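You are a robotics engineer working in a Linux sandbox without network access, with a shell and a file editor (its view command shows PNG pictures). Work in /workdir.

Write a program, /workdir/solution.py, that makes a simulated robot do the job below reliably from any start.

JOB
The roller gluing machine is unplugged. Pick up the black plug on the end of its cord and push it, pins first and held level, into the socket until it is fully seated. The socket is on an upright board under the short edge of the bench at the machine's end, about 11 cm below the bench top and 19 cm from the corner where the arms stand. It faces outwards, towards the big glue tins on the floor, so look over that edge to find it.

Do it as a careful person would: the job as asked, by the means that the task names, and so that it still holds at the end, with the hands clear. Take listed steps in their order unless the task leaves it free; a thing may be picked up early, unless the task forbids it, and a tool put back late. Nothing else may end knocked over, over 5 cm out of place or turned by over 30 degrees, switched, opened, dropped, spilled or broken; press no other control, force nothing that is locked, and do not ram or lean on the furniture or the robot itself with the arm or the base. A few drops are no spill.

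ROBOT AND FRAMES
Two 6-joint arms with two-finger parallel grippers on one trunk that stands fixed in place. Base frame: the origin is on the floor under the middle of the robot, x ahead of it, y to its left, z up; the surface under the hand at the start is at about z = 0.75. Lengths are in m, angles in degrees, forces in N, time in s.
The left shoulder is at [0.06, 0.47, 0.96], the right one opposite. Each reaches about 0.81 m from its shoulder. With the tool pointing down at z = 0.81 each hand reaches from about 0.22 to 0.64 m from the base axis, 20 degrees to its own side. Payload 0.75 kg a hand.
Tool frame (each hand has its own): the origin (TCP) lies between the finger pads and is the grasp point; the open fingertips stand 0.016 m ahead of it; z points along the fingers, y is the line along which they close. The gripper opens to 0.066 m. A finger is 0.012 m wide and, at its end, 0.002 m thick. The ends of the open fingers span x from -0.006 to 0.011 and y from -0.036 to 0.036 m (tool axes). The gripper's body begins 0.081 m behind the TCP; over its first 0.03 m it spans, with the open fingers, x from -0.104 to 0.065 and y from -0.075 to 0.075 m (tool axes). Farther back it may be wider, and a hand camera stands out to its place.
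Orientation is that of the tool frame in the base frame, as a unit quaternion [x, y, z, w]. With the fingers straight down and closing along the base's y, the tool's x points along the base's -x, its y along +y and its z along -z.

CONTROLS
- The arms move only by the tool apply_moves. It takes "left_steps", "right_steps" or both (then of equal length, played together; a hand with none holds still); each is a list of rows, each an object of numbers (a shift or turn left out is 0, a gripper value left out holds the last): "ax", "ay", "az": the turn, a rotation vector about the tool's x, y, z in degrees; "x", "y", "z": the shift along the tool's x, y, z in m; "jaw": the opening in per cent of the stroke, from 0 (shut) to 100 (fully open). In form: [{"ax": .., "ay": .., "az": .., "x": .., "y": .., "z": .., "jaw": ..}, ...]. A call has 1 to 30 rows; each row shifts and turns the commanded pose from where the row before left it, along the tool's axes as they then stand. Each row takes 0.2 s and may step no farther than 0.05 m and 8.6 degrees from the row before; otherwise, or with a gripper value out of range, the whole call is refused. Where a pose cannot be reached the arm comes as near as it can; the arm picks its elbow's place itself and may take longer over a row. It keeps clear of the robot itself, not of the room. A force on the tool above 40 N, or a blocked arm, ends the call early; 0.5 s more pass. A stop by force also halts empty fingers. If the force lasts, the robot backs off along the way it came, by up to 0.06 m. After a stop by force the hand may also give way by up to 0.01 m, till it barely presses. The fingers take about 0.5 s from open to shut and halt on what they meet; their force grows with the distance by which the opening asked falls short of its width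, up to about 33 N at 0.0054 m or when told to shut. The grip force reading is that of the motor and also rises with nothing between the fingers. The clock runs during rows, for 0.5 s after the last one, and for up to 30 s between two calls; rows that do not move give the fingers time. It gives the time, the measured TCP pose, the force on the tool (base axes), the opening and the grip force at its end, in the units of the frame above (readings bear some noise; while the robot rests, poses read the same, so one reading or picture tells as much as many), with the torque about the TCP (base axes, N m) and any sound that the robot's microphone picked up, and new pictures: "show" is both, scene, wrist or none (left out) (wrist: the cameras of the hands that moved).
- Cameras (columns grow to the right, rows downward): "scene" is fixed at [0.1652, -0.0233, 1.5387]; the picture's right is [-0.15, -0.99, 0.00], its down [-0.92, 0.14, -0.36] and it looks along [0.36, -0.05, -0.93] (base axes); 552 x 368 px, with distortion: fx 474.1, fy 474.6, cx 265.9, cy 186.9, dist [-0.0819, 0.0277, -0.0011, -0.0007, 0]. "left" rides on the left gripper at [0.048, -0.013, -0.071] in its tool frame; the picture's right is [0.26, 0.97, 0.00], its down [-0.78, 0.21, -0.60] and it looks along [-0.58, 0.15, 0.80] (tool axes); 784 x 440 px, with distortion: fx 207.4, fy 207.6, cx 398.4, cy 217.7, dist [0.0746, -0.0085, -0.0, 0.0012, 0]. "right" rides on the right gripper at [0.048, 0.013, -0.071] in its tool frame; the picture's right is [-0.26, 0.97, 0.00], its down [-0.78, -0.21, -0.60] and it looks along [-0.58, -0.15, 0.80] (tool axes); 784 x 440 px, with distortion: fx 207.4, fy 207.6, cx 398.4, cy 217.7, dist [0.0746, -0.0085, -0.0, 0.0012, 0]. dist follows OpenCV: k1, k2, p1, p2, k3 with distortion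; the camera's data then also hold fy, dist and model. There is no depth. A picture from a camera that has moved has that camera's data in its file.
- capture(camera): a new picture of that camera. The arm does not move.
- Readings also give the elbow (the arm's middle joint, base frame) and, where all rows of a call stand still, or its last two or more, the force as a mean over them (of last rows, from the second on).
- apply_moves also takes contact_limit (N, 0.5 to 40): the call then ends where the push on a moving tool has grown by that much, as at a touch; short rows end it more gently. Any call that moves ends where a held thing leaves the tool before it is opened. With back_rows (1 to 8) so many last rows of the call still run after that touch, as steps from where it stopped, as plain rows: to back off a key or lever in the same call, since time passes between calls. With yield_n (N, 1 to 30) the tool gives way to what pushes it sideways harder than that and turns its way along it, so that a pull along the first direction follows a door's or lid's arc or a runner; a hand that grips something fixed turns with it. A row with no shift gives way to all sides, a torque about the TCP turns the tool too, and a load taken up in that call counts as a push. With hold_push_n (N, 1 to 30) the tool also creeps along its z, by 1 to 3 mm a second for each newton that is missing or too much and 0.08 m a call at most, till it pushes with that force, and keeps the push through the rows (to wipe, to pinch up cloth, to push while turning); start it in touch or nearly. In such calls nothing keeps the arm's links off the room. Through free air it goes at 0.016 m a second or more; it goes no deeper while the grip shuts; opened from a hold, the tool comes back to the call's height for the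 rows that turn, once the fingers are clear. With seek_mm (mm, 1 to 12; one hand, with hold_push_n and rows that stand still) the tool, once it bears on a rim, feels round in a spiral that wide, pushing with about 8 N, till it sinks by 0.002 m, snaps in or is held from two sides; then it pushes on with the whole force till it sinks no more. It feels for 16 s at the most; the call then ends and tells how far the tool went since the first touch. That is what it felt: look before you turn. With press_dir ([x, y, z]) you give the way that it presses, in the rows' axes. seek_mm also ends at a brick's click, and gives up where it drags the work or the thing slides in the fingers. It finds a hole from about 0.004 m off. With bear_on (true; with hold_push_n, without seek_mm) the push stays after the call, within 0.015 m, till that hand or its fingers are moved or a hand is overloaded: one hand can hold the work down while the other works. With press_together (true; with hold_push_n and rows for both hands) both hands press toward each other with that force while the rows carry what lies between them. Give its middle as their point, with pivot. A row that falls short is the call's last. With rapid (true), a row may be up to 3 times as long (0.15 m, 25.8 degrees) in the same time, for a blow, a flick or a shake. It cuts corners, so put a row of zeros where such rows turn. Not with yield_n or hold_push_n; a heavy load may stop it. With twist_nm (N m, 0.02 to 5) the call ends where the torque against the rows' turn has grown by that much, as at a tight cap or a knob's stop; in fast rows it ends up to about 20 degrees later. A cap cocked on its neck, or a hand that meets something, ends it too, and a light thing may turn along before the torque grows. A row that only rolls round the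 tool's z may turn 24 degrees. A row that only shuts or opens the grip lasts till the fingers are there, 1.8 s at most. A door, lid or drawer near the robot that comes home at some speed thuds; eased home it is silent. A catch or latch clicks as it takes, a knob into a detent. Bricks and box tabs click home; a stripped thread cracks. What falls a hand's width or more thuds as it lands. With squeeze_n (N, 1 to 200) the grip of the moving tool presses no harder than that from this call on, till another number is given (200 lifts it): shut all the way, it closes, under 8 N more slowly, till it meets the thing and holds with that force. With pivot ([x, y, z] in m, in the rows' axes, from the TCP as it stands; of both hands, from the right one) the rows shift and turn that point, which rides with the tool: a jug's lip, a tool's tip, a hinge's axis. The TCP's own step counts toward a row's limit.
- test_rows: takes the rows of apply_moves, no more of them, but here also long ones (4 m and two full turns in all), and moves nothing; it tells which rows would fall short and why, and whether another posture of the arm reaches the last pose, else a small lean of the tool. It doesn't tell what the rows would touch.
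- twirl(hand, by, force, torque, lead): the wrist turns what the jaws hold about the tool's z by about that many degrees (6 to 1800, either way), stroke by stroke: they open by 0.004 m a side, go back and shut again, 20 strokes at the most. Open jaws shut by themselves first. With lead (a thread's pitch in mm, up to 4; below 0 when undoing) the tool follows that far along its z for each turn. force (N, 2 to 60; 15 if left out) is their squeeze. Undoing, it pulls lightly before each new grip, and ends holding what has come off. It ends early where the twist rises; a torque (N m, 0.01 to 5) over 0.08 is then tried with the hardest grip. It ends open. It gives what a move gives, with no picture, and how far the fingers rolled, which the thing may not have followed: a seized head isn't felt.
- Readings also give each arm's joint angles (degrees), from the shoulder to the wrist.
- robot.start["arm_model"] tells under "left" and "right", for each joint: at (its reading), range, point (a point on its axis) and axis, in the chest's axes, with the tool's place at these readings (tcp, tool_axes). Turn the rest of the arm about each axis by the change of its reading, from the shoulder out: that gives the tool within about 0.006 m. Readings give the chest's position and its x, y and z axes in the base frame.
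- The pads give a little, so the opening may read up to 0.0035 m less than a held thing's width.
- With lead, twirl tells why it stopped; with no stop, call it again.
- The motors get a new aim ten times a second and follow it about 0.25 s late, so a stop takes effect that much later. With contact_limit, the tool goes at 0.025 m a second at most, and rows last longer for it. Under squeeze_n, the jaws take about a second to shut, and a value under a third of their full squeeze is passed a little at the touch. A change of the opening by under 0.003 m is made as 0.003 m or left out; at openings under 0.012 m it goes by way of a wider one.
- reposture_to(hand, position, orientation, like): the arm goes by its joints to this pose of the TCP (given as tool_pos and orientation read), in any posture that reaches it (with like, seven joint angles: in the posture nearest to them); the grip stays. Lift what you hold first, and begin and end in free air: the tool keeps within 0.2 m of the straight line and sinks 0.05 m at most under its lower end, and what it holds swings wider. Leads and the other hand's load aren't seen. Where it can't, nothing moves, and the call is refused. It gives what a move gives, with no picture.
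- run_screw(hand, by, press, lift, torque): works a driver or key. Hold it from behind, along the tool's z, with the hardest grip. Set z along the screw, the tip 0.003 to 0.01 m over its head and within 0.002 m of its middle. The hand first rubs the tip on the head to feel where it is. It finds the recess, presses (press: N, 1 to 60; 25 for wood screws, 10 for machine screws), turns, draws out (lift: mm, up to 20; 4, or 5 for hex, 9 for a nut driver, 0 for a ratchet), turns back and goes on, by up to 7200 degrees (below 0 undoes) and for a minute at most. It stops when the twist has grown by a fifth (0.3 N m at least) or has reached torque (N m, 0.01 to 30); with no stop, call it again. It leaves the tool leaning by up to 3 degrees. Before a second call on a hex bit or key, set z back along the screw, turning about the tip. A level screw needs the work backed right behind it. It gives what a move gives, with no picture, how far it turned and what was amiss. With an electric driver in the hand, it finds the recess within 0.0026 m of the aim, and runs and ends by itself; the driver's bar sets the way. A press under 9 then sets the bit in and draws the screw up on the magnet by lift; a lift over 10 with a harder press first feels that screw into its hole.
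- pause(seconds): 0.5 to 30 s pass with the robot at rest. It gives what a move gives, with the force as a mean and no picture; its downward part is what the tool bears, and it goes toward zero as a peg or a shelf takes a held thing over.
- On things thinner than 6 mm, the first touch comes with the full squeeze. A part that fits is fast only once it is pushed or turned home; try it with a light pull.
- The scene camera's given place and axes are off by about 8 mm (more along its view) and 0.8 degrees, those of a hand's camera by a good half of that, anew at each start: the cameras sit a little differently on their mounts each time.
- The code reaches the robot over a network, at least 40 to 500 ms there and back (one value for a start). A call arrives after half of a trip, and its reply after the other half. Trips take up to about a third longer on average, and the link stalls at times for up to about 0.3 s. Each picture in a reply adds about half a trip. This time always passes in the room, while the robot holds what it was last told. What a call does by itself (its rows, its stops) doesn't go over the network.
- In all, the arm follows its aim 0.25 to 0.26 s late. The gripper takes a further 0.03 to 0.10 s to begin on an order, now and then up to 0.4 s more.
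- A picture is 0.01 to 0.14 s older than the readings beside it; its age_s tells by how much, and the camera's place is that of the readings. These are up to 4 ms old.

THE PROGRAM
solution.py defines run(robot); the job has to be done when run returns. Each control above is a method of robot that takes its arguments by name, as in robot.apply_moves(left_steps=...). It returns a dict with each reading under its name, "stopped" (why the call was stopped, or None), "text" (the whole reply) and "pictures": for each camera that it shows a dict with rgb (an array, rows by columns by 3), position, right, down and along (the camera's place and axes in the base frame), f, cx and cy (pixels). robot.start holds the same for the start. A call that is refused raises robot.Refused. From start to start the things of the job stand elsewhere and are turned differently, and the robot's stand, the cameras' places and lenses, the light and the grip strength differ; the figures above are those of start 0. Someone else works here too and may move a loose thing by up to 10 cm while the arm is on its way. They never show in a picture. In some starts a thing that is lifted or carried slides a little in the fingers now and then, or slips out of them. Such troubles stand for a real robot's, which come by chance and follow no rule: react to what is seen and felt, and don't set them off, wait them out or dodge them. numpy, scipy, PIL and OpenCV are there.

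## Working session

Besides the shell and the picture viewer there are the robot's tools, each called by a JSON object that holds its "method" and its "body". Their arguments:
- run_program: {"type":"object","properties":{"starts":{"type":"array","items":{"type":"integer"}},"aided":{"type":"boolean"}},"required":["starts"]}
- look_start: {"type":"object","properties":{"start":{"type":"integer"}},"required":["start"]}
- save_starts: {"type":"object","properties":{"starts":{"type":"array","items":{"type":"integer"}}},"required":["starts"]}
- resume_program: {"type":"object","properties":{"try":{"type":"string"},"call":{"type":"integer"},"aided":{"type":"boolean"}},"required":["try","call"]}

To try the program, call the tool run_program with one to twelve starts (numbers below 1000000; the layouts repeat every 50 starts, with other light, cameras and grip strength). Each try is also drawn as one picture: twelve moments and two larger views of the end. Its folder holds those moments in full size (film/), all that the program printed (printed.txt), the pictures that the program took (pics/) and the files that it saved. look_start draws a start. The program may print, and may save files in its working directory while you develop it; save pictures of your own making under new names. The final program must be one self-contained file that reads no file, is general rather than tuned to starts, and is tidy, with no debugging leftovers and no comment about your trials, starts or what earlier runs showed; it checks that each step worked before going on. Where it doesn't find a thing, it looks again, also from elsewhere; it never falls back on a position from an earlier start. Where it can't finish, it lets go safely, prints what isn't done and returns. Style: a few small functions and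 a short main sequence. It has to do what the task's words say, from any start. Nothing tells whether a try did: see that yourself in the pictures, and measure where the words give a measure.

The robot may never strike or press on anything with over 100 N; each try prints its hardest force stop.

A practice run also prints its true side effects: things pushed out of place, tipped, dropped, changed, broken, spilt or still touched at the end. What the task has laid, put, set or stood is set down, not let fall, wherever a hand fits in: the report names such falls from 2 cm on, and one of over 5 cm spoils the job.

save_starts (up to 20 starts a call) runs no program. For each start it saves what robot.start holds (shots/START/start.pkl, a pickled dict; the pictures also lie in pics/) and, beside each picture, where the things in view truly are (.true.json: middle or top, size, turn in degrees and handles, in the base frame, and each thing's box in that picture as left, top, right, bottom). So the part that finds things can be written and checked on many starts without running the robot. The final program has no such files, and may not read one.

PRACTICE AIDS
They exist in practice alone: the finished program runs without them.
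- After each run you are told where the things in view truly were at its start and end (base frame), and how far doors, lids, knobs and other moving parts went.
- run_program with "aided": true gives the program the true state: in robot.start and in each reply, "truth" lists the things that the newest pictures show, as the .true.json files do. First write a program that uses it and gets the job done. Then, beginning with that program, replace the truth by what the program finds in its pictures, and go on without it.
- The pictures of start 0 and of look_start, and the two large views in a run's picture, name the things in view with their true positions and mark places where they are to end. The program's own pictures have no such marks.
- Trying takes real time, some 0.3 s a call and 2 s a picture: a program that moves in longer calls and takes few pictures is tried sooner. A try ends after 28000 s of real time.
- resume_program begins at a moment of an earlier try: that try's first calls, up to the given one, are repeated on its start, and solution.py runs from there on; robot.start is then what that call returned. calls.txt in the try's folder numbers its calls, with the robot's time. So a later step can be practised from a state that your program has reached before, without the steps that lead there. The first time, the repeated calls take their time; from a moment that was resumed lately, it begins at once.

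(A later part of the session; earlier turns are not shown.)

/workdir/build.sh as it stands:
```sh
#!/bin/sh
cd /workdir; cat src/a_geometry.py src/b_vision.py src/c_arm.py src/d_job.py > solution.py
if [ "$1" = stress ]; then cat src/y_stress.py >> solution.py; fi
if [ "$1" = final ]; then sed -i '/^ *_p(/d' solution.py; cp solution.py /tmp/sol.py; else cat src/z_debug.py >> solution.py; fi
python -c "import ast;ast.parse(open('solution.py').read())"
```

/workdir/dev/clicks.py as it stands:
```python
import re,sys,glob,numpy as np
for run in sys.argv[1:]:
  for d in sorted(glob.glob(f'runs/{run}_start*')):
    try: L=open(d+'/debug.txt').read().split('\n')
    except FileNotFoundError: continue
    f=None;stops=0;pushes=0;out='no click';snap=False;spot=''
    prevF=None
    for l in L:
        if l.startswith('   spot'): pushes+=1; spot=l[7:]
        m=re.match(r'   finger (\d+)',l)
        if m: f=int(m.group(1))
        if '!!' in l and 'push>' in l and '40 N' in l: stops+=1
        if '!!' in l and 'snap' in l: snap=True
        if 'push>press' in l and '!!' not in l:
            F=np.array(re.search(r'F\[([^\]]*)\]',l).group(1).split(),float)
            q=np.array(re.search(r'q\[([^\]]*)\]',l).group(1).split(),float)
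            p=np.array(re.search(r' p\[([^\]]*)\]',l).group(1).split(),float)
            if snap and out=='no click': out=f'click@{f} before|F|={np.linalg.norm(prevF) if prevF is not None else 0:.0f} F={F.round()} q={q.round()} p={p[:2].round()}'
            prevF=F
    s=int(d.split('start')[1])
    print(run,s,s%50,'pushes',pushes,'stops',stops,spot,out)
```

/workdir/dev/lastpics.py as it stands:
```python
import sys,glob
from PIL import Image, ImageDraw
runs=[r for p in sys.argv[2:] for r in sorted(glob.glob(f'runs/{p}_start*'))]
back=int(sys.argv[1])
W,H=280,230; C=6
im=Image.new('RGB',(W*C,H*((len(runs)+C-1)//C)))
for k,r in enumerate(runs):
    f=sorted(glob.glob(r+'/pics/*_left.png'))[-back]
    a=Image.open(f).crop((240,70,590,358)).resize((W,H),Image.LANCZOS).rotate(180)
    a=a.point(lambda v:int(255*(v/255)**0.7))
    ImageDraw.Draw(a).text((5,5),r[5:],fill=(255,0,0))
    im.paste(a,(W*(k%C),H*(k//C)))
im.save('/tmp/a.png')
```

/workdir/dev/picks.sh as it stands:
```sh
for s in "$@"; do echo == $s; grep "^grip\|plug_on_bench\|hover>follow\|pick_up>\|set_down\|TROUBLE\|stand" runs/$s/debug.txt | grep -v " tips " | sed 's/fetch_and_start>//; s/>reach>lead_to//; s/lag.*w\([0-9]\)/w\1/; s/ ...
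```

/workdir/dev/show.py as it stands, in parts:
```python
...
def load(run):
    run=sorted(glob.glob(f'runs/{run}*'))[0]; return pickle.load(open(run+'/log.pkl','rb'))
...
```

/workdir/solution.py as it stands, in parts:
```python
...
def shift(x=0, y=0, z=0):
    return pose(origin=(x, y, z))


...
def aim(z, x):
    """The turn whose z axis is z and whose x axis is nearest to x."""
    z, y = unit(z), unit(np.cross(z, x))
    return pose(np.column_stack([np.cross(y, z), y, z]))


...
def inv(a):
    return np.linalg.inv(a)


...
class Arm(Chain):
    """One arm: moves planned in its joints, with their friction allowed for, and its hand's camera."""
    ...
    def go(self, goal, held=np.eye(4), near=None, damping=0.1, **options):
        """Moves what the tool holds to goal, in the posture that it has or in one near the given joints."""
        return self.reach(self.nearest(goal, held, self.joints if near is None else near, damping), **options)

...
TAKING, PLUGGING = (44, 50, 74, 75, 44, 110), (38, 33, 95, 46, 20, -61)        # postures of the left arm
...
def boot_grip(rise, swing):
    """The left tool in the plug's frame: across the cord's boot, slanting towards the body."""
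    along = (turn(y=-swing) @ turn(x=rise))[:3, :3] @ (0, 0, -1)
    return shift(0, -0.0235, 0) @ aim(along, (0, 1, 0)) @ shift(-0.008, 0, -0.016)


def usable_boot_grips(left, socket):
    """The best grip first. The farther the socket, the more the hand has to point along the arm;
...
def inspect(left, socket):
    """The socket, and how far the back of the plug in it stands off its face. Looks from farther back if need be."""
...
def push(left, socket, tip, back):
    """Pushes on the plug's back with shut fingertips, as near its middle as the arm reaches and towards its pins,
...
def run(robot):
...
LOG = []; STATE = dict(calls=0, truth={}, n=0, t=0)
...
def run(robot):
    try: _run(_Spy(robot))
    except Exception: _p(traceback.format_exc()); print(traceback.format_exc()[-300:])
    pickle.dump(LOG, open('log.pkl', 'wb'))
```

{"method": "run_program", "body": {"starts": [634,684,734,800,803,805,807,809,813,817]}}

```text
start 634: the program ran to its end; ended at 214 s after 111 calls; force stops 0; side effects: none; picture: runs/081_start634/film.png
truly, at the start (base frame, m): roller gluing machine plug middle [0.436, -0.042, 0.771], turned -11.0 degrees; socket middle [0.48, -0.002, 0.64], turned -180.0 degrees; wooden mallet middle [0.745, -0.316, 0.804], turned 151.0 degrees; tangle of rubber bands middle [0.665, -0.12, 0.769], turned 105.0 degrees; tangle of rubber bands middle [0.687, -0.203, 0.769], turned 105.0 degrees; white work tray middle [0.615, -0.385, 0.765], turned 90.0 degrees; rubber band tin middle [0.716, -0.194, 0.769], turned 105.0 degrees; tangle of rubber bands middle [0.709, -0.284, 0.769], turned 105.0 degrees; tangle of rubber bands middle [0.723, -0.105, 0.769], turned 105.0 degrees; tangle of rubber bands middle [0.745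, -0.187, 0.769], turned 105.0 degrees; roller gluing machine cord middle [0.61, -0.002, 0.65]; tangle of rubber bands middle [0.767, -0.269, 0.769], turned 105.0 degrees
truly, at the end (base frame, m): roller gluing machine plug middle [0.48, 0.012, 0.64], turned 0.0 degrees; socket middle [0.48, -0.002, 0.64], turned -180.0 degrees; tangle of rubber bands middle [0.665, -0.12, 0.769], turned 105.0 degrees; roller gluing machine cord middle [0.679, -0.011, 0.555]; tangle of rubber bands middle [0.723, -0.105, 0.769], turned 105.0 degrees; white work tray middle [0.615, -0.385, 0.765], turned 90.0 degrees; batch card middle [0.602, -0.57, 0.759], turned 99.0 degrees; glued block of batch cards middle [0.598, -0.575, 0.755], turned 92.0 degrees; wooden mallet middle [0.745, -0.316, 0.804], turned 151.0 degrees; tangle of rubber bands middle [0.687, -0.203, 0.769], turned 105.0 degrees; rubber band tin middle [0.716, -0.194, 0.769], turned 105.0 degrees; rubber stamp middle [0.595, -0.7, 0.79], turned 90.0 degrees; tangle of rubber bands middle [0.745, -0.187, 0.769], turned 105.0 degrees
Once more: the plug had to be put within better reach.
The plug is seated in the socket.

start 684: the program ran to its end; ended at 215 s after 114 calls; force stops 0; side effects: none; picture: runs/081_start684/film.png
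truly, at the start (base frame, m): roller gluing machine plug middle [0.436, -0.042, 0.771], turned -11.0 degrees; socket middle [0.48, -0.002, 0.64], turned -180.0 degrees; wooden mallet middle [0.744, -0.316, 0.804], turned 151.0 degrees; white work tray middle [0.615, -0.385, 0.765], turned 90.0 degrees; tangle of rubber bands middle [0.665, -0.12, 0.769], turned 105.0 degrees; tangle of rubber bands middle [0.687, -0.204, 0.769], turned 105.0 degrees; tangle of rubber bands middle [0.709, -0.285, 0.769], turned 105.0 degrees; rubber band tin middle [0.716, -0.195, 0.769], turned 105.0 degrees; tangle of rubber bands middle [0.723, -0.105, 0.769], turned 105.0 degrees; tangle of rubber bands middle [0.745, -0.187, 0.769], turned 105.0 degrees
truly, at the end (base frame, m): roller gluing machine plug middle [0.48, 0.012, 0.64], turned 0.0 degrees; socket middle [0.48, -0.002, 0.64], turned -180.0 degrees; tangle of rubber bands middle [0.665, -0.12, 0.769], turned 105.0 degrees; roller gluing machine cord middle [0.68, -0.012, 0.556]; tangle of rubber bands middle [0.723, -0.105, 0.769], turned 105.0 degrees; white work tray middle [0.615, -0.385, 0.765], turned 90.0 degrees; batch card middle [0.602, -0.57, 0.759], turned 99.0 degrees; glued block of batch cards middle [0.598, -0.575, 0.755], turned 92.0 degrees; tangle of rubber bands middle [0.687, -0.204, 0.769], turned 105.0 degrees; wooden mallet middle [0.744, -0.316, 0.804], turned 151.0 degrees; rubber band tin middle [0.716, -0.195, 0.769], turned 105.0 degrees; tangle of rubber bands middle [0.745, -0.187, 0.769], turned 105.0 degrees
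Once more: the plug had to be put within better reach.
The plug is seated in the socket.

start 734: the program ran to its end; ended at 224 s after 115 calls; force stops 0; side effects: none; picture: runs/081_start734/film.png
truly, at the start (base frame, m): roller gluing machine plug middle [0.436, -0.042, 0.771], turned -11.0 degrees; socket middle [0.48, -0.002, 0.64], turned -180.0 degrees; wooden mallet middle [0.745, -0.316, 0.804], turned 151.0 degrees; tangle of rubber bands middle [0.665, -0.12, 0.769], turned 105.0 degrees; white work tray middle [0.615, -0.385, 0.765], turned 90.0 degrees; tangle of rubber bands middle [0.687, -0.203, 0.769], turned 105.0 degrees; tangle of rubber bands middle [0.709, -0.284, 0.769], turned 105.0 degrees; rubber band tin middle [0.716, -0.194, 0.769], turned 105.0 degrees; tangle of rubber bands middle [0.723, -0.105, 0.769], turned 105.0 degrees
truly, at the end (base frame, m): roller gluing machine plug middle [0.48, 0.012, 0.64], turned -1.0 degrees; socket middle [0.48, -0.002, 0.64], turned -180.0 degrees; tangle of rubber bands middle [0.665, -0.12, 0.769], turned 105.0 degrees; roller gluing machine cord middle [0.679, -0.011, 0.555]; tangle of rubber bands middle [0.723, -0.105, 0.769], turned 105.0 degrees; white work tray middle [0.615, -0.385, 0.765], turned 90.0 degrees; batch card middle [0.602, -0.57, 0.759], turned 99.0 degrees; glued block of batch cards middle [0.598, -0.575, 0.755], turned 92.0 degrees; tangle of rubber bands middle [0.687, -0.203, 0.769], turned 105.0 degrees; wooden mallet middle [0.745, -0.316, 0.804], turned 151.0 degrees; rubber band tin middle [0.716, -0.194, 0.769], turned 105.0 degrees; rubber stamp middle [0.595, -0.7, 0.79], turned 90.0 degrees; tangle of rubber bands middle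 [0.745, -0.187, 0.769], turned 105.0 degrees
Once more: the plug had to be put within better reach.
The plug is seated in the socket.

start 800: the program ran to its end; ended at 172 s after 85 calls; force stops 0; side effects: none; picture: runs/081_start800/film.png
truly, at the start (base frame, m): roller gluing machine plug middle [0.467, -0.085, 0.77], turned -4.0 degrees; socket middle [0.53, -0.002, 0.64], turned -180.0 degrees; wooden mallet middle [0.794, -0.316, 0.804], turned 151.0 degrees
truly, at the end (base frame, m): roller gluing machine plug middle [0.53, 0.012, 0.64], turned 1.0 degrees; socket middle [0.53, -0.002, 0.64], turned -180.0 degrees; roller gluing machine cord middle [0.732, 0.002, 0.57]; tangle of rubber bands middle [0.715, -0.12, 0.769], turned 105.0 degrees; tangle of rubber bands middle [0.773, -0.105, 0.769], turned 105.0 degrees; tangle of rubber bands middle [0.737, -0.204, 0.769], turned 105.0 degrees; white work tray middle [0.665, -0.385, 0.765], turned 90.0 degrees; batch card middle [0.652, -0.57, 0.759], turned 99.0 degrees; glued block of batch cards middle [0.648, -0.575, 0.755], turned 92.0 degrees; rubber band tin middle [0.766, -0.195, 0.769], turned 105.0 degrees; tangle of rubber bands middle [0.795, -0.187, 0.769], turned 105.0 degrees; wooden mallet middle [0.794, -0.316, 0.804], turned 151.0 degrees
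The plug is seated in the socket.

start 803: the program ran to its end; ended at 243 s after 125 calls; force stops 0; side effects: none; picture: runs/081_start803/film.png
truly, at the start (base frame, m): roller gluing machine plug middle [0.443, -0.06, 0.766], turned -55.0 degrees; socket middle [0.48, -0.002, 0.64], turned -180.0 degrees; roller gluing machine cord middle [0.576, 0.002, 0.661]; wooden mallet middle [0.744, -0.316, 0.804], turned 151.0 degrees; tangle of rubber bands middle [0.665, -0.12, 0.769], turned 105.0 degrees
truly, at the end (base frame, m): roller gluing machine plug middle [0.48, 0.012, 0.64], turned -1.0 degrees; socket middle [0.48, -0.002, 0.64], turned -180.0 degrees; roller gluing machine cord middle [0.601, 0.007, 0.578]; tangle of rubber bands middle [0.665, -0.12, 0.769], turned 105.0 degrees; tangle of rubber bands middle [0.723, -0.105, 0.769], turned 105.0 degrees; white work tray middle [0.615, -0.385, 0.765], turned 90.0 degrees; batch card middle [0.602, -0.57, 0.759], turned 99.0 degrees; glued block of batch cards middle [0.598, -0.575, 0.755], turned 92.0 degrees; tangle of rubber bands middle [0.687, -0.204, 0.769], turned 105.0 degrees; wooden mallet middle [0.744, -0.316, 0.804], turned 151.0 degrees; rubber band tin middle [0.716, -0.195, 0.769], turned 105.0 degrees; rubber stamp middle [0.595, -0.7, 0.79], turned 90.0 degrees; tangle of rubber bands middle [0.745, -0.187, 0.769], turned 105.0 degrees
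Once more: the plug left the left hand.
Once more: the plug had to be put within better reach.
The plug is seated in the socket.

start 805: the program ran to its end; ended at 175 s after 105 calls; force stops 1, the hardest at 40 N; side effects: none; picture: runs/081_start805/film.png
truly, at the start (base frame, m): roller gluing machine plug middle [0.492, -0.132, 0.771], turned 168.0 degrees; socket middle [0.48, -0.002, 0.64], turned -180.0 degrees; wooden mallet middle [0.744, -0.316, 0.804], turned 151.0 degrees; tangle of rubber bands middle [0.665, -0.12, 0.769], turned 105.0 degrees; white work tray middle [0.615, -0.385, 0.765], turned 90.0 degrees; tangle of rubber bands middle [0.687, -0.204, 0.769], turned 105.0 degrees; tangle of rubber bands middle [0.709, -0.285, 0.769], turned 105.0 degrees; rubber band tin middle [0.716, -0.195, 0.769], turned 105.0 degrees; tangle of rubber bands middle [0.723, -0.105, 0.769], turned 105.0 degrees; tangle of rubber bands middle [0.745, -0.187, 0.769], turned 105.0 degrees
truly, at the end (base frame, m): roller gluing machine plug middle [0.48, 0.012, 0.64], turned -1.0 degrees; socket middle [0.48, -0.002, 0.64], turned -180.0 degrees; tangle of rubber bands middle [0.665, -0.12, 0.769], turned 105.0 degrees; roller gluing machine cord middle [0.701, -0.004, 0.572]; tangle of rubber bands middle [0.723, -0.105, 0.769], turned 105.0 degrees; white work tray middle [0.615, -0.385, 0.765], turned 90.0 degrees; batch card middle [0.602, -0.57, 0.759], turned 99.0 degrees; glued block of batch cards middle [0.598, -0.575, 0.755], turned 92.0 degrees; wooden mallet middle [0.744, -0.316, 0.804], turned 151.0 degrees; rubber band tin middle [0.716, -0.195, 0.769], turned 105.0 degrees
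The plug is seated in the socket.

start 807: the program ran to its end; ended at 123 s after 76 calls; force stops 0; side effects: none; picture: runs/081_start807/film.png
truly, at the start (base frame, m): roller gluing machine plug middle [0.447, -0.17, 0.771], turned 151.0 degrees; socket middle [0.43, -0.002, 0.64], turned -180.0 degrees; wooden mallet middle [0.694, -0.316, 0.804], turned 151.0 degrees; white work tray middle [0.565, -0.385, 0.765], turned 90.0 degrees; tangle of rubber bands middle [0.637, -0.204, 0.769], turned 105.0 degrees; tangle of rubber bands middle [0.659, -0.285, 0.769], turned 105.0 degrees; tangle of rubber bands middle [0.615, -0.12, 0.769], turned 105.0 degrees; rubber band tin middle [0.666, -0.195, 0.769], turned 105.0 degrees; glue pot lid middle [0.72, -0.409, 0.834], turned 90.0 degrees; tangle of rubber bands middle [0.695, -0.187, 0.769], turned 105.0 degrees; tangle of rubber bands middle [0.717, -0.269, 0.769], turned 105.0 degrees; yellow glue pot middle [0.72, -0.409, 0.793], turned 90.0 degrees; tangle of rubber bands middle [0.673, -0.105, 0.769], turned 105.0 degrees; yellow pull ring middle [0.671, -0.459, 0.752], turned 98.0 degrees; batch card middle [0.552, -0.57, 0.759], turned 99.0 degrees; glued block of batch cards middle [0.548, -0.575, 0.755], turned 92.0 degrees
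truly, at the end (base frame, m): roller gluing machine plug middle [0.43, 0.012, 0.64], turned -1.0 degrees; socket middle [0.43, -0.002, 0.64], turned -180.0 degrees; tangle of rubber bands middle [0.615, -0.12, 0.769], turned 105.0 degrees; roller gluing machine cord middle [0.653, 0.001, 0.574]; white work tray middle [0.565, -0.385, 0.765], turned 90.0 degrees; batch card middle [0.552, -0.57, 0.759], turned 99.0 degrees; glued block of batch cards middle [0.548, -0.575, 0.755], turned 92.0 degrees; tangle of rubber bands middle [0.673, -0.105, 0.769], turned 105.0 degrees; wooden mallet middle [0.694, -0.316, 0.804], turned 151.0 degrees; rubber stamp middle [0.545, -0.7, 0.79], turned 90.0 degrees; tangle of rubber bands middle [0.637, -0.204, 0.769], turned 105.0 degrees; rubber band tin middle [0.666, -0.195, 0.769], turned 105.0 degrees; yellow pull ring middle [0.671, -0.459, 0.752], turned 98.0 degrees; glue pot lid middle [0.72, -0.409, 0.834], turned 90.0 degrees; tangle of rubber bands middle [0.659, -0.285, 0.769], turned 105.0 degrees; tangle of rubber bands middle [0.695, -0.187, 0.769], turned 105.0 degrees
The plug is seated in the socket.

start 809: the program ran to its end; ended at 315 s after 193 calls; force stops 7, the hardest at 40 N; side effects: none; picture: runs/081_start809/film.png
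truly, at the start (base frame, m): roller gluing machine plug middle [0.523, -0.136, 0.771], turned -85.0 degrees; socket middle [0.53, -0.052, 0.64], turned -180.0 degrees; wooden mallet middle [0.794, -0.366, 0.804], turned 151.0 degrees; white work tray middle [0.665, -0.435, 0.765], turned 90.0 degrees; tangle of rubber bands middle [0.715, -0.17, 0.769], turned 105.0 degrees; tangle of rubber bands middle [0.737, -0.254, 0.769], turned 105.0 degrees; tangle of rubber bands middle [0.759, -0.335, 0.769], turned 105.0 degrees; rubber band tin middle [0.766, -0.245, 0.769], turned 105.0 degrees; tangle of rubber bands middle [0.773, -0.155, 0.769], turned 105.0 degrees; tangle of rubber bands middle [0.795, -0.237, 0.769], turned 105.0 degrees; roller gluing machine cord middle [0.634, -0.053, 0.658]
truly, at the end (base frame, m): roller gluing machine plug middle [0.53, -0.034, 0.64], turned 2.0 degrees; socket middle [0.53, -0.052, 0.64], turned -180.0 degrees; white work tray middle [0.665, -0.435, 0.765], turned 90.0 degrees; wooden mallet middle [0.794, -0.366, 0.804], turned 151.0 degrees; batch card middle [0.652, -0.62, 0.759], turned 99.0 degrees; glued block of batch cards middle [0.648, -0.625, 0.755], turned 92.0 degrees
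The plug is not seated: the plug is in the socket but did not click home.

start 813: the program ran to its end; ended at 149 s after 85 calls; force stops 0; side effects: none; picture: runs/081_start813/film.png
truly, at the start (base frame, m): roller gluing machine plug middle [0.396, -0.082, 0.771], turned -163.0 degrees; socket middle [0.48, 0.048, 0.64], turned -180.0 degrees; roller gluing machine cord middle [0.586, 0.054, 0.65]; wooden mallet middle [0.745, -0.266, 0.804], turned 151.0 degrees; tangle of rubber bands middle [0.665, -0.07, 0.769], turned 105.0 degrees
truly, at the end (base frame, m): roller gluing machine plug middle [0.48, 0.062, 0.64], turned 0.0 degrees; socket middle [0.48, 0.048, 0.64], turned -180.0 degrees; roller gluing machine cord middle [0.673, 0.045, 0.596]; tangle of rubber bands middle [0.665, -0.07, 0.769], turned 105.0 degrees; tangle of rubber bands middle [0.723, -0.055, 0.769], turned 105.0 degrees; batch card middle [0.602, -0.52, 0.759], turned 99.0 degrees; glued block of batch cards middle [0.598, -0.525, 0.755], turned 92.0 degrees; white work tray middle [0.615, -0.335, 0.765], turned 90.0 degrees; rubber stamp middle [0.595, -0.65, 0.79], turned 90.0 degrees; tangle of rubber bands middle [0.687, -0.153, 0.769], turned 105.0 degrees; rubber band tin middle [0.716, -0.144, 0.769], turned 105.0 degrees; tangle of rubber bands middle [0.745, -0.137, 0.769], turned 105.0 degrees; wooden mallet middle [0.745, -0.266, 0.804], turned 151.0 degrees
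The plug is seated in the socket.

start 817: the program ran to its end; ended at 143 s after 81 calls; force stops 0; side effects: none; picture: runs/081_start817/film.png
truly, at the start (base frame, m): roller gluing machine plug middle [0.393, -0.076, 0.771], turned -167.0 degrees; socket middle [0.43, -0.002, 0.64], turned -180.0 degrees; wooden mallet middle [0.694, -0.316, 0.804], turned 151.0 degrees; white work tray middle [0.565, -0.385, 0.765], turned 90.0 degrees; tangle of rubber bands middle [0.637, -0.204, 0.769], turned 105.0 degrees; tangle of rubber bands middle [0.615, -0.12, 0.769], turned 105.0 degrees; tangle of rubber bands middle [0.659, -0.285, 0.769], turned 105.0 degrees; rubber band tin middle [0.666, -0.195, 0.769], turned 105.0 degrees; tangle of rubber bands middle [0.695, -0.187, 0.769], turned 105.0 degrees; tangle of rubber bands middle [0.673, -0.105, 0.769], turned 105.0 degrees; tangle of rubber bands middle [0.717, -0.269, 0.769], turned 105.0 degrees; glue pot lid middle [0.72, -0.409, 0.834], turned 90.0 degrees; yellow glue pot middle [0.72, -0.409, 0.793], turned 90.0 degrees; yellow pull ring middle [0.671, -0.459, 0.752], turned 98.0 degrees; batch card middle [0.552, -0.57, 0.759], turned 99.0 degrees; glued block of batch cards middle [0.548, -0.575, 0.755], turned 92.0 degrees
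truly, at the end (base frame, m): roller gluing machine plug middle [0.43, 0.012, 0.64], turned 0.0 degrees; socket middle [0.43, -0.002, 0.64], turned -180.0 degrees; roller gluing machine cord middle [0.635, -0.011, 0.571]; tangle of rubber bands middle [0.615, -0.12, 0.769], turned 105.0 degrees; white work tray middle [0.565, -0.385, 0.765], turned 90.0 degrees; batch card middle [0.552, -0.57, 0.759], turned 99.0 degrees; glued block of batch cards middle [0.548, -0.575, 0.755], turned 92.0 degrees; tangle of rubber bands middle [0.673, -0.105, 0.769], turned 105.0 degrees; wooden mallet middle [0.694, -0.316, 0.804], turned 151.0 degrees; tangle of rubber bands middle [0.637, -0.204, 0.769], turned 105.0 degrees; rubber band tin middle [0.666, -0.195, 0.769], turned 105.0 degrees; yellow pull ring middle [0.671, -0.459, 0.752], turned 98.0 degrees; glue pot lid middle [0.72, -0.409, 0.834], turned 90.0 degrees; tangle of rubber bands middle [0.695, -0.187, 0.769], turned 105.0 degrees; tangle of rubber bands middle [0.659, -0.285, 0.769], turned 105.0 degrees; tally sheet middle [0.687, -0.557, 0.764], its own corners [[0.772, -0.627, 0.763], [0.781, -0.5, 0.764], [0.602, -0.487, 0.764], [0.593, -0.615, 0.763]], 100% lying open
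The plug is seated in the socket.
```

```bash
cd /workdir && cat dev/push3.py; python dev/push3.py 3 081_start809 | cut -c1-230; python dev/clicks.py 081 | grep -v "stops 0"; python dev/lastpics.py 1 081
```

```text
import re,sys,numpy as np
# compact push trace: force: contact x,y,z | shoulder | reading
for run in sys.argv[2:]:
    print('==',run); n=0; row=[]
    for l in open(f'runs/{run}/debug.txt'):
        v=lambda p:np.array(re.search(p+r'\[([^\]]*)\]',l).group(1).split(),float)
        if l.startswith('   spot'):
            n+=1
            if n>int(sys.argv[1]): break
            spot=v(''); row=[f'spot {spot[0]:.0f},{spot[1]:.0f}']
        m=re.match(r'   finger (\d+)',l)
        if m: c=v('')[:3]+np.r_[spot,0]; row.append(f'({c[0]:.0f},{c[1]:.0f},{c[2]:.0f}) {m.group(1)}N')
        if 'push>press' in l and '!!' not in l:
            F=v('F');q=v(' q'); row[-1]+=f' s{q[1]:.1f} F{F[0]:.0f},{F[1]:.0f},{F[2]:.0f}'
        if '!!' in l and row: row[-1]+=' SNAP' if 'snap' in l else ' STOP'
        if l.startswith('   tips 0') and row:
            print(' |'.join(row),f'j4={q[3]:.0f} j5={q[4]:.0f} ->',l.split(']')[-1].strip()); row=[]
== 081_start809
spot -4,-7 |(-4,-6,36) 6N s69.9 F-5,4,7 |(-8,-5,34) 12N s70.1 F-8,10,14 |(-8,-4,34) 17N s70.2 F-9,15,15 |(-11,-4,29) 20N s70.4 F-8,17,16 |(-8,-4,30) 22N s70.5 F-7,17,14 |(-8,-5,29) 24N s70.6 F-11,23,17 |(-8,-5,29) 26N s70.6 F-8,22
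spot -4,-9 |(-4,-12,31) 6N s69.7 F-6,6,7 |(-7,-11,28) 12N s70.0 F-5,10,8 |(-9,-7,28) 17N s70.1 F-19,19,16 |(-9,-6,28) 20N s70.2 F-21,24,18 |(-9,-6,28) 22N STOP s70.3 F-20,27,16 j4=11 j5=3 -> 
spot -4,-10 |(-6,-14,33) 6N s69.3 F-10,13,9 |(-8,-15,28) 12N s69.6 F-14,21,11 |(-13,-10,28) 17N s70.0 F-16,26,13 |(-13,-9,27) 20N STOP s70.0 F-0,1,-2 j4=0 j5=1 -> 
081 805 5 pushes 3 stops 1  [ 0. -0.] click@17 before|F|=25 F=[-7. 26. 12.] q=[  40.   63.   79.   93.   14. -123.] p=[490.  43.]
081 809 9 pushes 8 stops 7  [ -4. -10.] no click
```

View /tmp/a.png

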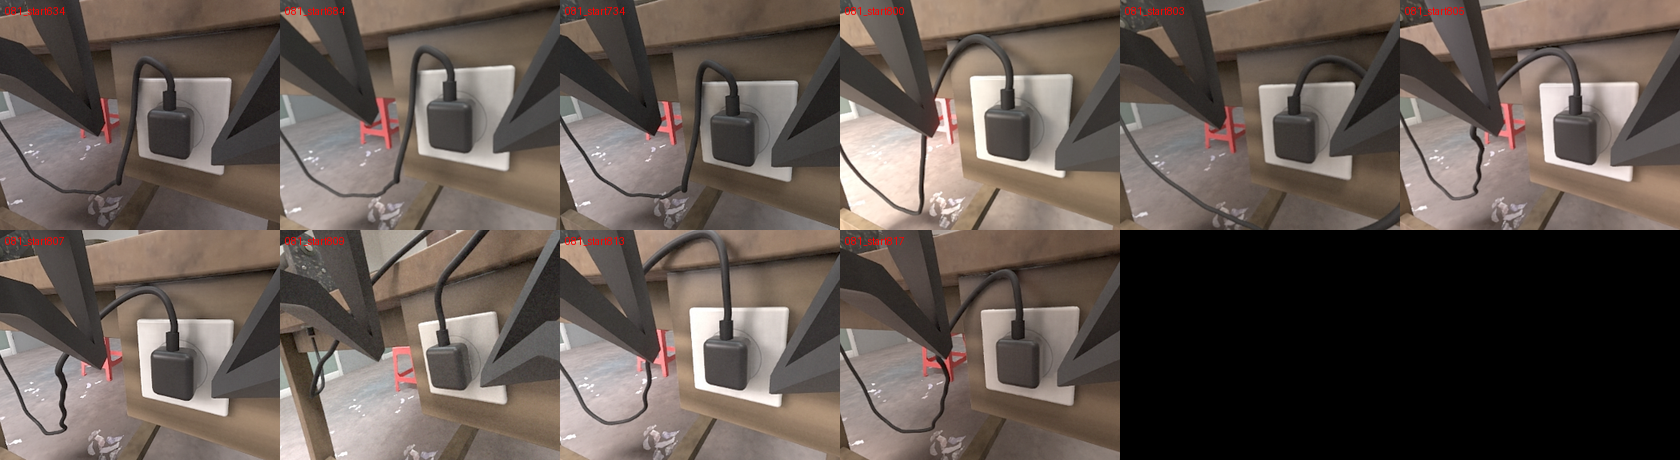

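```bash
cd /workdir && python dev/push3.py 8 081_start809 | sed 's/ |/\n    /g' | awk '/^spot/{print; next} {print}' | grep -v " 6N\| 12N" | head -60; grep -n "find_socket.* socket \|inspect.* socket \|   tips 0" runs/081_start809/debug.txt | cut -c1-150 | head -30
```

```text
== 081_start809
spot -4,-7
    (-8,-4,34) 17N s70.2 F-9,15,15
    (-11,-4,29) 20N s70.4 F-8,17,16
    (-8,-4,30) 22N s70.5 F-7,17,14
    (-8,-5,29) 24N s70.6 F-11,23,17
    (-8,-5,29) 26N s70.6 F-8,22,14
    (-8,-5,28) 28N s70.6 F-11,26,16
    (-7,-4,29) 30N s70.8 F-13,29,17 j4=34 j5=7 -> 
spot -4,-9
    (-9,-7,28) 17N s70.1 F-19,19,16
    (-9,-6,28) 20N s70.2 F-21,24,18
    (-9,-6,28) 22N STOP s70.3 F-20,27,16 j4=11 j5=3 -> 
spot -4,-10
    (-13,-10,28) 17N s70.0 F-16,26,13
    (-13,-9,27) 20N STOP s70.0 F-0,1,-2 j4=0 j5=1 -> 
spot -4,-10
    (-11,-12,27) 17N s69.6 F-19,23,12
    (-12,-11,27) 20N STOP s69.7 F-21,25,15 j4=16 j5=0 -> 
spot -4,-10
    (-11,-13,27) 17N STOP s69.6 F-20,26,14 j4=6 j5=-0 -> 
spot -4,-10
    (-13,-12,28) 17N s69.6 F-10,24,11
    (-13,-11,27) 20N STOP s69.7 F-13,31,13 j4=-28 j5=-0 -> 
spot -4,-10
    (-10,-14,28) 17N s69.5 F-6,24,11
    (-10,-13,28) 20N STOP s69.4 F-9,32,14 j4=-14 j5=-0 -> 
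spot -4,-10
    (-7,-11,30) 17N s69.8 F-2,24,12
    (-6,-11,30) 20N STOP s69.9 F-5,32,15 j4=-19 j5=-1 -> 
4:c3 t8 #1 find_socket>best socket 0.85 at [501.8 -56.7 642.8] [-106.7  -86.7 -101.8] d [-0.4 -2.5  3.4 -0.8  4.9 -3.2] (0.1s) 
5:c3 t8 #2 find_socket>best socket 0.85 at [501.8 -57.2 642.5] [-102.8  -86.6  -98.1] d [-1.2 -8.2 14.6 -0.6  4.7 -3.3] (0.1s) 
6:c3 t8 #3 find_socket>best socket 0.85 at [501.8 -58.  642. ] [-99.3 -86.6 -94.7] d [  0.9 -13.9  25.7  -0.4   4.5  -3.4] (0.1s) 
133:c75 t133 #37 press_home>inspect socket 0.67 at [512.3 -49.4 630.5] [-25.6 -86.5 -18. ] d [-6.3  2.  -1.4  0.  -0.3  0.6] (0.1s) 
134:   tips 0.73 [ -0.4   1.1 -10.4  -0.2  -0.1   0.8] 
136:c77 t136 #38 press_home>inspect socket 0.65 at [512.9 -50.9 632.2] [-33.2 -86.7 -25.7] d [ 0.8 -1.8 -1.3 -0.3 -0.  -0.4] (0.1s) 
137:   tips 0.77 [ -0.9   0.5 -10.6  -0.8   0.    1.6] 
164:c94 t161 #39 press_home>inspect socket 0.75 at [514.7 -49.5 629.6] [-26.6 -86.4 -19.4] d [ 1.5  2.8  1.5  0.4 -0.2  0.3] (0.1s) 
165:   tips 0.79 [ -0.4   0.1 -14.7  -0.5  -0.1   0.9] 
167:c96 t164 #40 press_home>inspect socket 0.67 at [514.5 -48.1 630.3] [-28.3 -86.6 -21. ] d [-0.4 -0.7  1.4 -0.2  0.  -0. ] (0.1s) 
168:   tips 0.78 [ -0.3   0.2 -15.7  -0.4  -0.1   0.9] 
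189:c110 t185 #41 press_home>inspect socket 0.75 at [516.6 -46.4 628.9] [-31.7 -86.6 -25.2] d [ 1.9  1.6  1.8 -0.1 -0.7 -0.2] (0.1s) 
190:   tips 0.79 [  0.2   0.3 -16.3  -0.4  -0.4   0.8] 
192:c112 t188 #42 press_home>inspect socket 0.70 at [517.1 -46.6 627.7] [-29.7 -86.2 -23.3] d [ 0.5  1.2 -0.2  0.5 -0.2 -0.1] (0.1s) 
193:   tips 0.76 [  0.   -0.  -15.9  -0.5  -0.2   0.2] 
210:c123 t204 #43 press_home>inspect socket 0.76 at [517.5 -47.  627.7] [-26.3 -85.7 -20.3] d [ 0.4 -0.  -0.3  0.5 -0.4  0.1] (0.1s) 
211:   tips 0.79 [ -0.1   0.2 -15.5  -0.3  -0.1   1. ] 
213:c125 t207 #44 press_home>inspect socket 0.67 at [517.3 -45.8 627.7] [-27.2 -85.7 -21.5] d [-0.3  0.1  1.1 -0.  -0.3 -0.1] (0.1s) 
214:   tips 0.76 [  0.1   0.1 -16.1  -0.7  -0.2   0.7] 
230:c135 t222 #45 press_home>inspect socket 0.76 at [517.3 -45.8 628.4] [-31.  -86.  -25.4] d [ 0.  -0.7  0.  -0.3 -0.  -0.2] (0.1s) 
231:   tips 0.79 [ -0.2   0.1 -15.9  -0.5   0.1   1. ] 
233:c137 t226 #46 press_home>inspect socket 0.64 at [516.9 -45.7 627.7] [-30.4 -86.3 -24.7] d [-0.4  0.7  0.1 -0.3  0.   0.2] (0.1s) 
234:   tips 0.78 [ -0.   -0.3 -16.3  -0.8   0.2   0.3] 
249:c147 t240 #47 press_home>inspect socket 0.76 at [517.3 -45.4 627.9] [-33.2 -86.3 -28.1] d [ 0.3 -0.2  0.4 -0.1 -0.6 -0.1] (0.1s) 
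250:   tips 0.8 [ -0.2  -0.1 -16.1  -0.4   0.1   0.7] 
252:c149 t244 #48 press_home>inspect socket 0.64 at [516.6 -46.5 627. ] [-30.4 -86.2 -25.2] d [-0.6  0.8 -1.3  0.2  0.1  0.1] (0.1s) 
253:   tips 0.79 [ -0.   -0.4 -15.7  -0.7   0.2   0.3] 
269:c159 t259 #49 press_home>inspect socket 0.75 at [516.9 -46.5 627.9] [-28.5 -85.8 -23.2] d [ 0.3 -0.9  0.1  0.4  0.1 -0. ] (0.1s) 
270:   tips 0.8 [ -0.2  -0.  -15.7  -0.6   0.2   0.9] 
272:c161 t262 #50 press_home>inspect socket 0.72 at [517.1 -46.  627.2] [-28.3 -85.7 -23.2] d [ 0.1  0.7  0.4  0.1 -0.2 -0. ] (0.1s) 
```

```bash
cd /workdir && for r in 064 065 066 067 068 069 070 077 078; do python dev/clicks.py $r 2>/dev/null | awk '$3==9||$3==29' | cut -c1-150; done; cat dev/far.py | head -40
```

```text
064 309 9 pushes 2 stops 0  [ -7. -10.] click@27 before|F|=28 F=[-9. 24. 17.] q=[ 45.  71.  61.  54.   9. -90.] p=[507. -17.]
064 359 9 pushes 8 stops 2  [ -7. -10.] no click
064 409 9 pushes 4 stops 3  [ -7. -10.] click@38 before|F|=37 F=[ 2. 34. 13.] q=[  46.   70.   66.  138.    8. -175.] p=[511. -20.]
064 459 9 pushes 4 stops 0  [ -7. -10.] click@32 before|F|=31 F=[-9. 28. 18.] q=[ 45.  70.  62.  54.   9. -91.] p=[506. -16.]
066 309 9 pushes 8 stops 1  [-6.4 -8.8] no click
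066 359 9 pushes 5 stops 1  [-7.1 -9. ] click@12 before|F|=15 F=[-6. 13. 11.] q=[  45.   70.   62.   69.   10. -108.] p=[509. -23.]
066 409 9 pushes 1 stops 0  [-4.8 -6.6] click@33 before|F|=39 F=[-2. 29. 15.] q=[ 44.  70.  60.  60.  12. -99.] p=[514. -18.]
066 459 9 pushes 8 stops 2  [-6.3 -8.8] no click
067 309 9 pushes 1 stops 0  [-4.  -5.4] click@26 before|F|=28 F=[-6. 22. 17.] q=[ 46.  71.  62.  52.   7. -89.] p=[506. -16.]
067 359 9 pushes 8 stops 2  [-7.8 -9. ] no click
067 409 9 pushes 8 stops 5  [-7.6 -9. ] no click
067 459 9 pushes 1 stops 0  [-5.  -6.7] click@24 before|F|=33 F=[-19.  26.  16.] q=[ 47.  71.  62.  23.   5. -59.] p=[507. -14.]
068 309 9 pushes 8 stops 3  [ -4. -10.] no click
068 359 9 pushes 0 stops 0  no click
068 409 9 pushes 1 stops 0  [-4.  -7.7] click@28 before|F|=38 F=[ 4. 27. 15.] q=[ 45.  71.  65. -60.  -4.  22.] p=[513.  -5.]
068 459 9 pushes 8 stops 0  [-4.  -9.3] no click
069 309 9 pushes 3 stops 0  [-4.  -8.3] click@26 before|F|=30 F=[-4. 23. 20.] q=[  46.   71.   63.   73.    6. -111.] p=[502. -17.]
069 329 29 pushes 2 stops 0  [-3.6 -5.2] click@30 before|F|=27 F=[-10.  16.  16.] q=[ 45.  70.  64.  32.   2. -59.] p=[526.   0.]
069 359 9 pushes 1 stops 0  [-4.  -5.4] click@26 before|F|=30 F=[-7. 23. 17.] q=[ 46.  71.  62.  40.   6. -77.] p=[504. -16.]
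069 409 9 pushes 1 stops 0  [-4.  -5.8] click@26 before|F|=30 F=[-12.  24.  16.] q=[ 46.  71.  62.  33.   6. -70.] p=[506. -15.]
069 459 9 pushes 4 stops 3  [ -4. -10.] click@22 before|F|=35 F=[ 1. 24.  9.] q=[ 46.  70.  66. -28.  -2.  -9.] p=[510.  -7.]
069 509 9 pushes 1 stops 0  [-3.7 -5. ] click@28 before|F|=28 F=[-4. 25. 18.] q=[ 46.  71.  61.  52.   7. -89.] p=[510. -17.]
070 609 9 pushes 5 stops 4  [ -4. -10.] click@30 before|F|=32 F=[ 3. 25.  9.] q=[ 46.  70.  65. -45.  -3.   8.] p=[513.  -4.]
077 659 9 pushes 2 stops 0  [-4.  -8.7] click@26 before|F|=33 F=[-18.  23.  18.] q=[ 47.  71.  63.  29.   4. -65.] p=[502. -15.]
078 629 29 pushes 2 stops 0  [-4.  -5.8] click@30 before|F|=27 F=[-12.  15.  14.] q=[ 45.  70.  64.  31.   1. -57.] p=[526.   0.]
import sys,pickle,numpy as np
sys.path.insert(0,'/tmp'); from sol import *
np.set_printoptions(precision=1,suppress=True,linewidth=200)
class R: pass
def arm(n):
    r=R(); r.start=pickle.load(open(f'shots/{n}/start.pkl','rb')); return Arm(r,'left')
def sock(p,e): return pose(Rotation.from_euler('ZXY',e,degrees=True).as_matrix(),np.array(p)*MM)
for n,first,near in ((9,sock((500.4,-57.1,642.7),(-112.2,-87,-107.2)),sock((518.9,-54.9,637.8),(-63.3,-86.2,-56.8))),(29,sock((554.1,-32.2,647.7),(160,-88.4,156.4)),sock((539.7,-35.1,646),(140.6,-87.3,138.1)))):
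    L=arm(n); print(n,'range',L.high, 'chosen',between(np.eye(4),choose_boot_grip(L,first))[:3]*1000,choose_boot_grip(L,first)[:3,2]*10)
    for rise in (50,46,42,38):
        row=[]
        for swing in (30,35,40,45,50,55):
            g=boot_grip(rise,swing)
            q=L.solve(near@shift(z=0.021)@g,np.array(PLUGGING,float)); q1=L.solve(first@shift(z=0.02)@g,np.array(PLUGGING,float))
            row.append(f"{q[1]:5.1f} j5 {q[4]:4.0f} ({q1[1]:5.1f})" if q is not None and q1 is not None else ' '*21)
        print(rise,' | '.join(row))
    print([ (g,boot_grip(*g)[:3,2]*10) for g in ((50,30),(46,35),(42,40))])
    for rise in (46,44,42,40,38):
        row=[];q=np.array(PLUGGING,float)
        for swing in (30,35,40,43,46,49):
            q=L.solve(near@shift(z=0.021)@boot_grip(rise,swing),q); row.append(f"{q[1]:5.1f} {q[3]:4.0f} {q[4]:3.0f} {q[5]:4.0f}")
        print(rise,' | '.join(row))
```

```bash
cd /workdir && grep -n "^  c7[2-9]\|^  c8[0-1] \|^  c9[0-9] \|^  c10[0-1] " runs/081_start809/debug.txt | sed 's/reach>lead_to//' | cut -c1-190; ls shots | tr '\n' ' '; sed -n 92,96p runs/081_start809/calls.txt
```

```text
130:  c72 press_home>grip left p[516.8 -19.4 676.4] q[ 43.7  69.6  58.9  50.2  14.4 -66.1] lag[ 0.1 -1.   0.4  1.6 -0.5 -1.8] w29.4 F[ 1.8  0.3 -2.3] {'jaw': 45, 'rest': 2}
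131:  c73 press_home>go> left p[501.9  19.5 693.1] q[ 41.8  61.1  71.6  49.9  15.6 -67.3] lag[-0.4 -2.2  0.6  0.2  0.1 -0.5] w29.7 F[ 12.4 -10.3 -14.7] {'stride': 0.01}
132:  c74 press_home>go> left p[522.   24.7 658.7] q[ 41.7  67.4  66.5  46.2  10.  -86.6] lag[-0.3  0.5  0.1  1.6 -0.7 -1.8] w65.5 F[-8.9  5.4 11.2] {'jaw': 100}
135:  c76 press_home>go> left p[512.5  15.1 645.5] q[ 43.2  69.4  65.6  50.    8.2 -89.5] lag[-0.1  0.6 -0.   3.3 -0.4 -3.5] w65.5 F[-5.3  4.4 12.7] {'stride': 0.01}
139:  c78 press_home>push>grip left p[512.6  13.5 645.9] q[ 43.2  69.5  65.4  52.8   8.1 -92.2] lag[-0.1  0.5  0.1  0.5 -0.3 -0.9] w0.0 F[-6.7  4.4 11.5] {'jaw': 0, 'rest': 2}
140:  c79 press_home>push>go> left p[506.6  -3.1 651.6] q[ 45.7  69.5  65.2  50.6   4.2 -88.2] lag[ 0.2  0.4  0.1  5.4 -0.9 -5.5] w0.0 F[-6.7  3.2 13.2] {'stride': 0.01}
141:  c80 press_home>push>go> left p[506.9  -2.6 650.5] q[ 45.8  69.7  65.4  55.1   3.2 -92.7] lag[ 0.2  0.3  0.5  1.  -0.1 -1.1] w0.0 F[-1.   1.9  7.3] {'stride': 0.01}
142:  c81 press_home>push>go> left p[506.1  -4.5 651.1] q[ 45.8  69.7  64.9  50.4   4.  -87.8] lag[ 0.1 -2.5  0.4  5.6 -0.  -5.9] w0.0 F[  6.2  -3.1 -16.7] {'stride': 0.01}
160:  c90 press_home>push>press left p[503.2 -11.3 648.5] q[ 46.2  70.8  62.3  33.6   6.7 -71.1] lag[ 4.9 -0.8 -1.1  2.7 -0.2 -2.3] w0.0 F[-13.3  29.4  16.9] {'rest': 2}
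161:  c91 press_home>push>relax left p[503.6 -11.  648.6] q[ 46.2  70.8  62.2  32.    6.9 -69.5] lag[-0.1 -0.9  0.2  1.6 -0.4 -1.5] w0.0 F[-2.9  0.7  0.1] {'rest': 1}
162:  c92 press_home>push>go> left p[501.9  12.3 662.8] q[ 44.9  65.6  69.5  33.1   6.7 -71.4] lag[-0.2 -2.3  0.9 -1.4 -0.4  1.2] w0.0 F[ 11.7  -7.1 -16.2] {'stride': 0.01}
163:  c93 press_home>push>grip left p[501.8  13.7 662.4] q[ 44.9  65.6  69.5  28.5   6.8 -66.8] lag[-0.3 -2.2  0.8  3.2 -0.6 -3.4] w66.0 F[  7.9  -5.2 -13.8] {'jaw': 100, 'rest': 2}
166:  c95 press_home>go> left p[512.7  16.7 642.6] q[ 44.4  69.4  66.5  29.9   4.  -68.2] lag[-0.3  0.5  0.1  2.6 -0.8 -3. ] w66.0 F[-10.6   4.1  11.5] {'stride': 0.01}
170:  c97 press_home>push>grip left p[513.9  17.  642.4] q[ 44.4  69.6  66.3  28.3   3.8 -66.7] lag[-0.3  0.4  0.3  4.3 -0.7 -4.4] w0.0 F[-10.5   3.2  11.2] {'jaw': 0, 'rest': 2}
171:  c98 press_home>push>go> left p[504.   -6.  650.5] q[ 46.7  69.7  65.3  24.4   2.  -61.2] lag[ 0.1  0.3  0.2  6.1 -1.  -6.2] w0.0 F[-9.6  4.9 11.5] {'stride': 0.01}
172:  c99 press_home>push>go> left p[505.5  -9.  654.5] q[ 46.9  69.6  65.   20.    1.9 -56.9] lag[ -0.   -2.4   0.5  10.5  -1.  -10.5] w0.0 F[-0.6  0.2 -8.6] {'stride': 0.01}
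173:  c100 press_home>push>go> left p[507.8  -6.7 655.1] q[ 46.6  69.4  65.2  21.3   1.6 -58.1] lag[-0.2 -2.2  0.8  9.2 -0.8 -9.3] w0.0 F[  9.3  -5.4 -14. ] {'stride': 0.01}
174:  c101 press_home>push>go> left p[506.6  -7.3 653.9] q[ 46.7  69.6  65.2  21.9   1.5 -58.4] lag[ 0.1  0.4  0.9  8.7 -0.7 -9. ] w0.0 F[-0.1  1.3  3.9] {'stride': 0.01}
0 1 10 11 12 13 14 15 16 17 18 19 2 20 21 22 23 24 25 26 27 28 29 3 30 31 32 33 34 35 36 37 38 39 4 5 6 620 7 8 9 92 157.7 s apply_moves
93 159.5 s apply_moves
94 160.6 s apply_moves
95 162.6 s apply_moves
96 163.6 s apply_moves
```

{"method": "save_starts", "body": {"starts": [809]}}

```text
shots/809: start.pkl, pics/000_scene.true.json, pics/000_right.true.json, pics/000_left.true.json
```

```bash
cd /workdir && cat > dev/resume2.py <<'E'
# builds solution.py for a try resumed in press_home:  python dev/resume2.py START LOGRUN CALL BODYFILE
import sys,pickle,subprocess,numpy as np
from scipy.spatial.transform import Rotation
start,logrun,call,body=sys.argv[1:5]
S=pickle.load(open(f'shots/{start}/start.pkl','rb')); LOG=pickle.load(open(f'runs/{logrun}/log.pkl','rb'))
E=[e for e in LOG if 'inspect' in e['who']]; e=([q for q in E if q['call']<=int(call)] or E[:1])[-1]; r=e['reply']
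tool=np.eye(4); tool[:3,:3]=Rotation.from_quat(r['left_orientation']).as_matrix(); tool[:3,3]=r['left_tool_pos']
mount=np.linalg.inv(tool)@e['place']
first=max([q for q in LOG if 'find_socket' in q['who'] and q['name']=='socket'][:3],key=lambda q:q['score'])['at']
subprocess.run(['./build.sh'])
def plain(x):
    if isinstance(x,dict): return {k:plain(v) for k,v in x.items()}
    return np.asarray(x).tolist()
open('solution.py','a').write(f'''
def _run(robot):
    robot.start = dict(robot.start); robot.start.setdefault("arm_model", {plain(S['arm_model'])!r})
    robot.start["pictures"] = dict(left=dict(rgb=0), right=dict(rgb=0))
    left, right = Arm(robot, "left"), Arm(robot, "right")
    left.other, right.other = right, left
    left.mount = np.array({mount.tolist()!r}); socket = np.array({e['at'].tolist()!r})
    grip = usable_boot_grips(left, np.array({first.tolist()!r}))[0]
'''+open(body).read())
E
grep -n "^  c93 " runs/081_start809/debug.txt | cut -c1-200
cat > /tmp/body.py <<'E'
    left.sent = left.joints + np.array([-0.3, -2.2, 0.8, 3.2, -0.6, -3.4])
    for rise, swing in ((42, 30), (48, 30), (36, 34)):
        tip = inv(aim(boot_grip(rise, swing)[:3, 2], (0, 1, 1)) @ shift(0.002, 0, -0.016))
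        left.go(socket @ shift(z=0.056), tip, near=PLUGGING, stride=0.01, damping=0.01)
        socket, back = inspect(left, socket)
        push(left, socket, tip, back)
        socket, back = inspect(left, socket)
        print(rise, swing, left.clicked, round(back * 1000, 1))
        if left.clicked: break
E
python dev/resume2.py 809 081_start809 94 /tmp/body.py
```

```text
163:  c93 press_home>push>grip left p[501.8  13.7 662.4] q[ 44.9  65.6  69.5  28.5   6.8 -66.8] lag[-0.3 -2.2  0.8  3.2 -0.6 -3.4] w66.0 F[  7.9  -5.2 -13.8] {'jaw': 100, 'rest': 2}
```

{"method": "resume_program", "body": {"try": "081_start809", "call": 94}}

```text
start 809: the program ran to its end; ended at 235 s after 45 calls; force stops 2, the hardest at 40 N; side effects: none; picture: runs/083_start809/film.png
truly, at the start (base frame, m): roller gluing machine plug middle [0.523, -0.136, 0.771], turned -85.0 degrees; socket middle [0.53, -0.052, 0.64], turned -180.0 degrees; wooden mallet middle [0.794, -0.366, 0.804], turned 151.0 degrees; white work tray middle [0.665, -0.435, 0.765], turned 90.0 degrees; tangle of rubber bands middle [0.715, -0.17, 0.769], turned 105.0 degrees; tangle of rubber bands middle [0.737, -0.254, 0.769], turned 105.0 degrees; tangle of rubber bands middle [0.759, -0.335, 0.769], turned 105.0 degrees; rubber band tin middle [0.766, -0.245, 0.769], turned 105.0 degrees; tangle of rubber bands middle [0.773, -0.155, 0.769], turned 105.0 degrees; tangle of rubber bands middle [0.795, -0.237, 0.769], turned 105.0 degrees; roller gluing machine cord middle [0.634, -0.053, 0.658]
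truly, at the end (base frame, m): roller gluing machine plug middle [0.53, -0.034, 0.64], turned 2.0 degrees; socket middle [0.53, -0.052, 0.64], turned -180.0 degrees; roller gluing machine cord middle [0.66, -0.026, 0.685]; tangle of rubber bands middle [0.715, -0.17, 0.769], turned 105.0 degrees; tangle of rubber bands middle [0.773, -0.155, 0.769], turned 105.0 degrees; rubber band tin middle [0.766, -0.245, 0.769], turned 105.0 degrees; wooden mallet middle [0.794, -0.366, 0.804], turned 151.0 degrees; white work tray middle [0.665, -0.435, 0.765], turned 90.0 degrees; batch card middle [0.652, -0.62, 0.759], turned 99.0 degrees; glued block of batch cards middle [0.648, -0.625, 0.755], turned 92.0 degrees; tangle of rubber bands middle [0.759, -0.335, 0.769], turned 105.0 degrees
42 30 False 28.2
48 30 False 28.4
36 34 False 28.4
```

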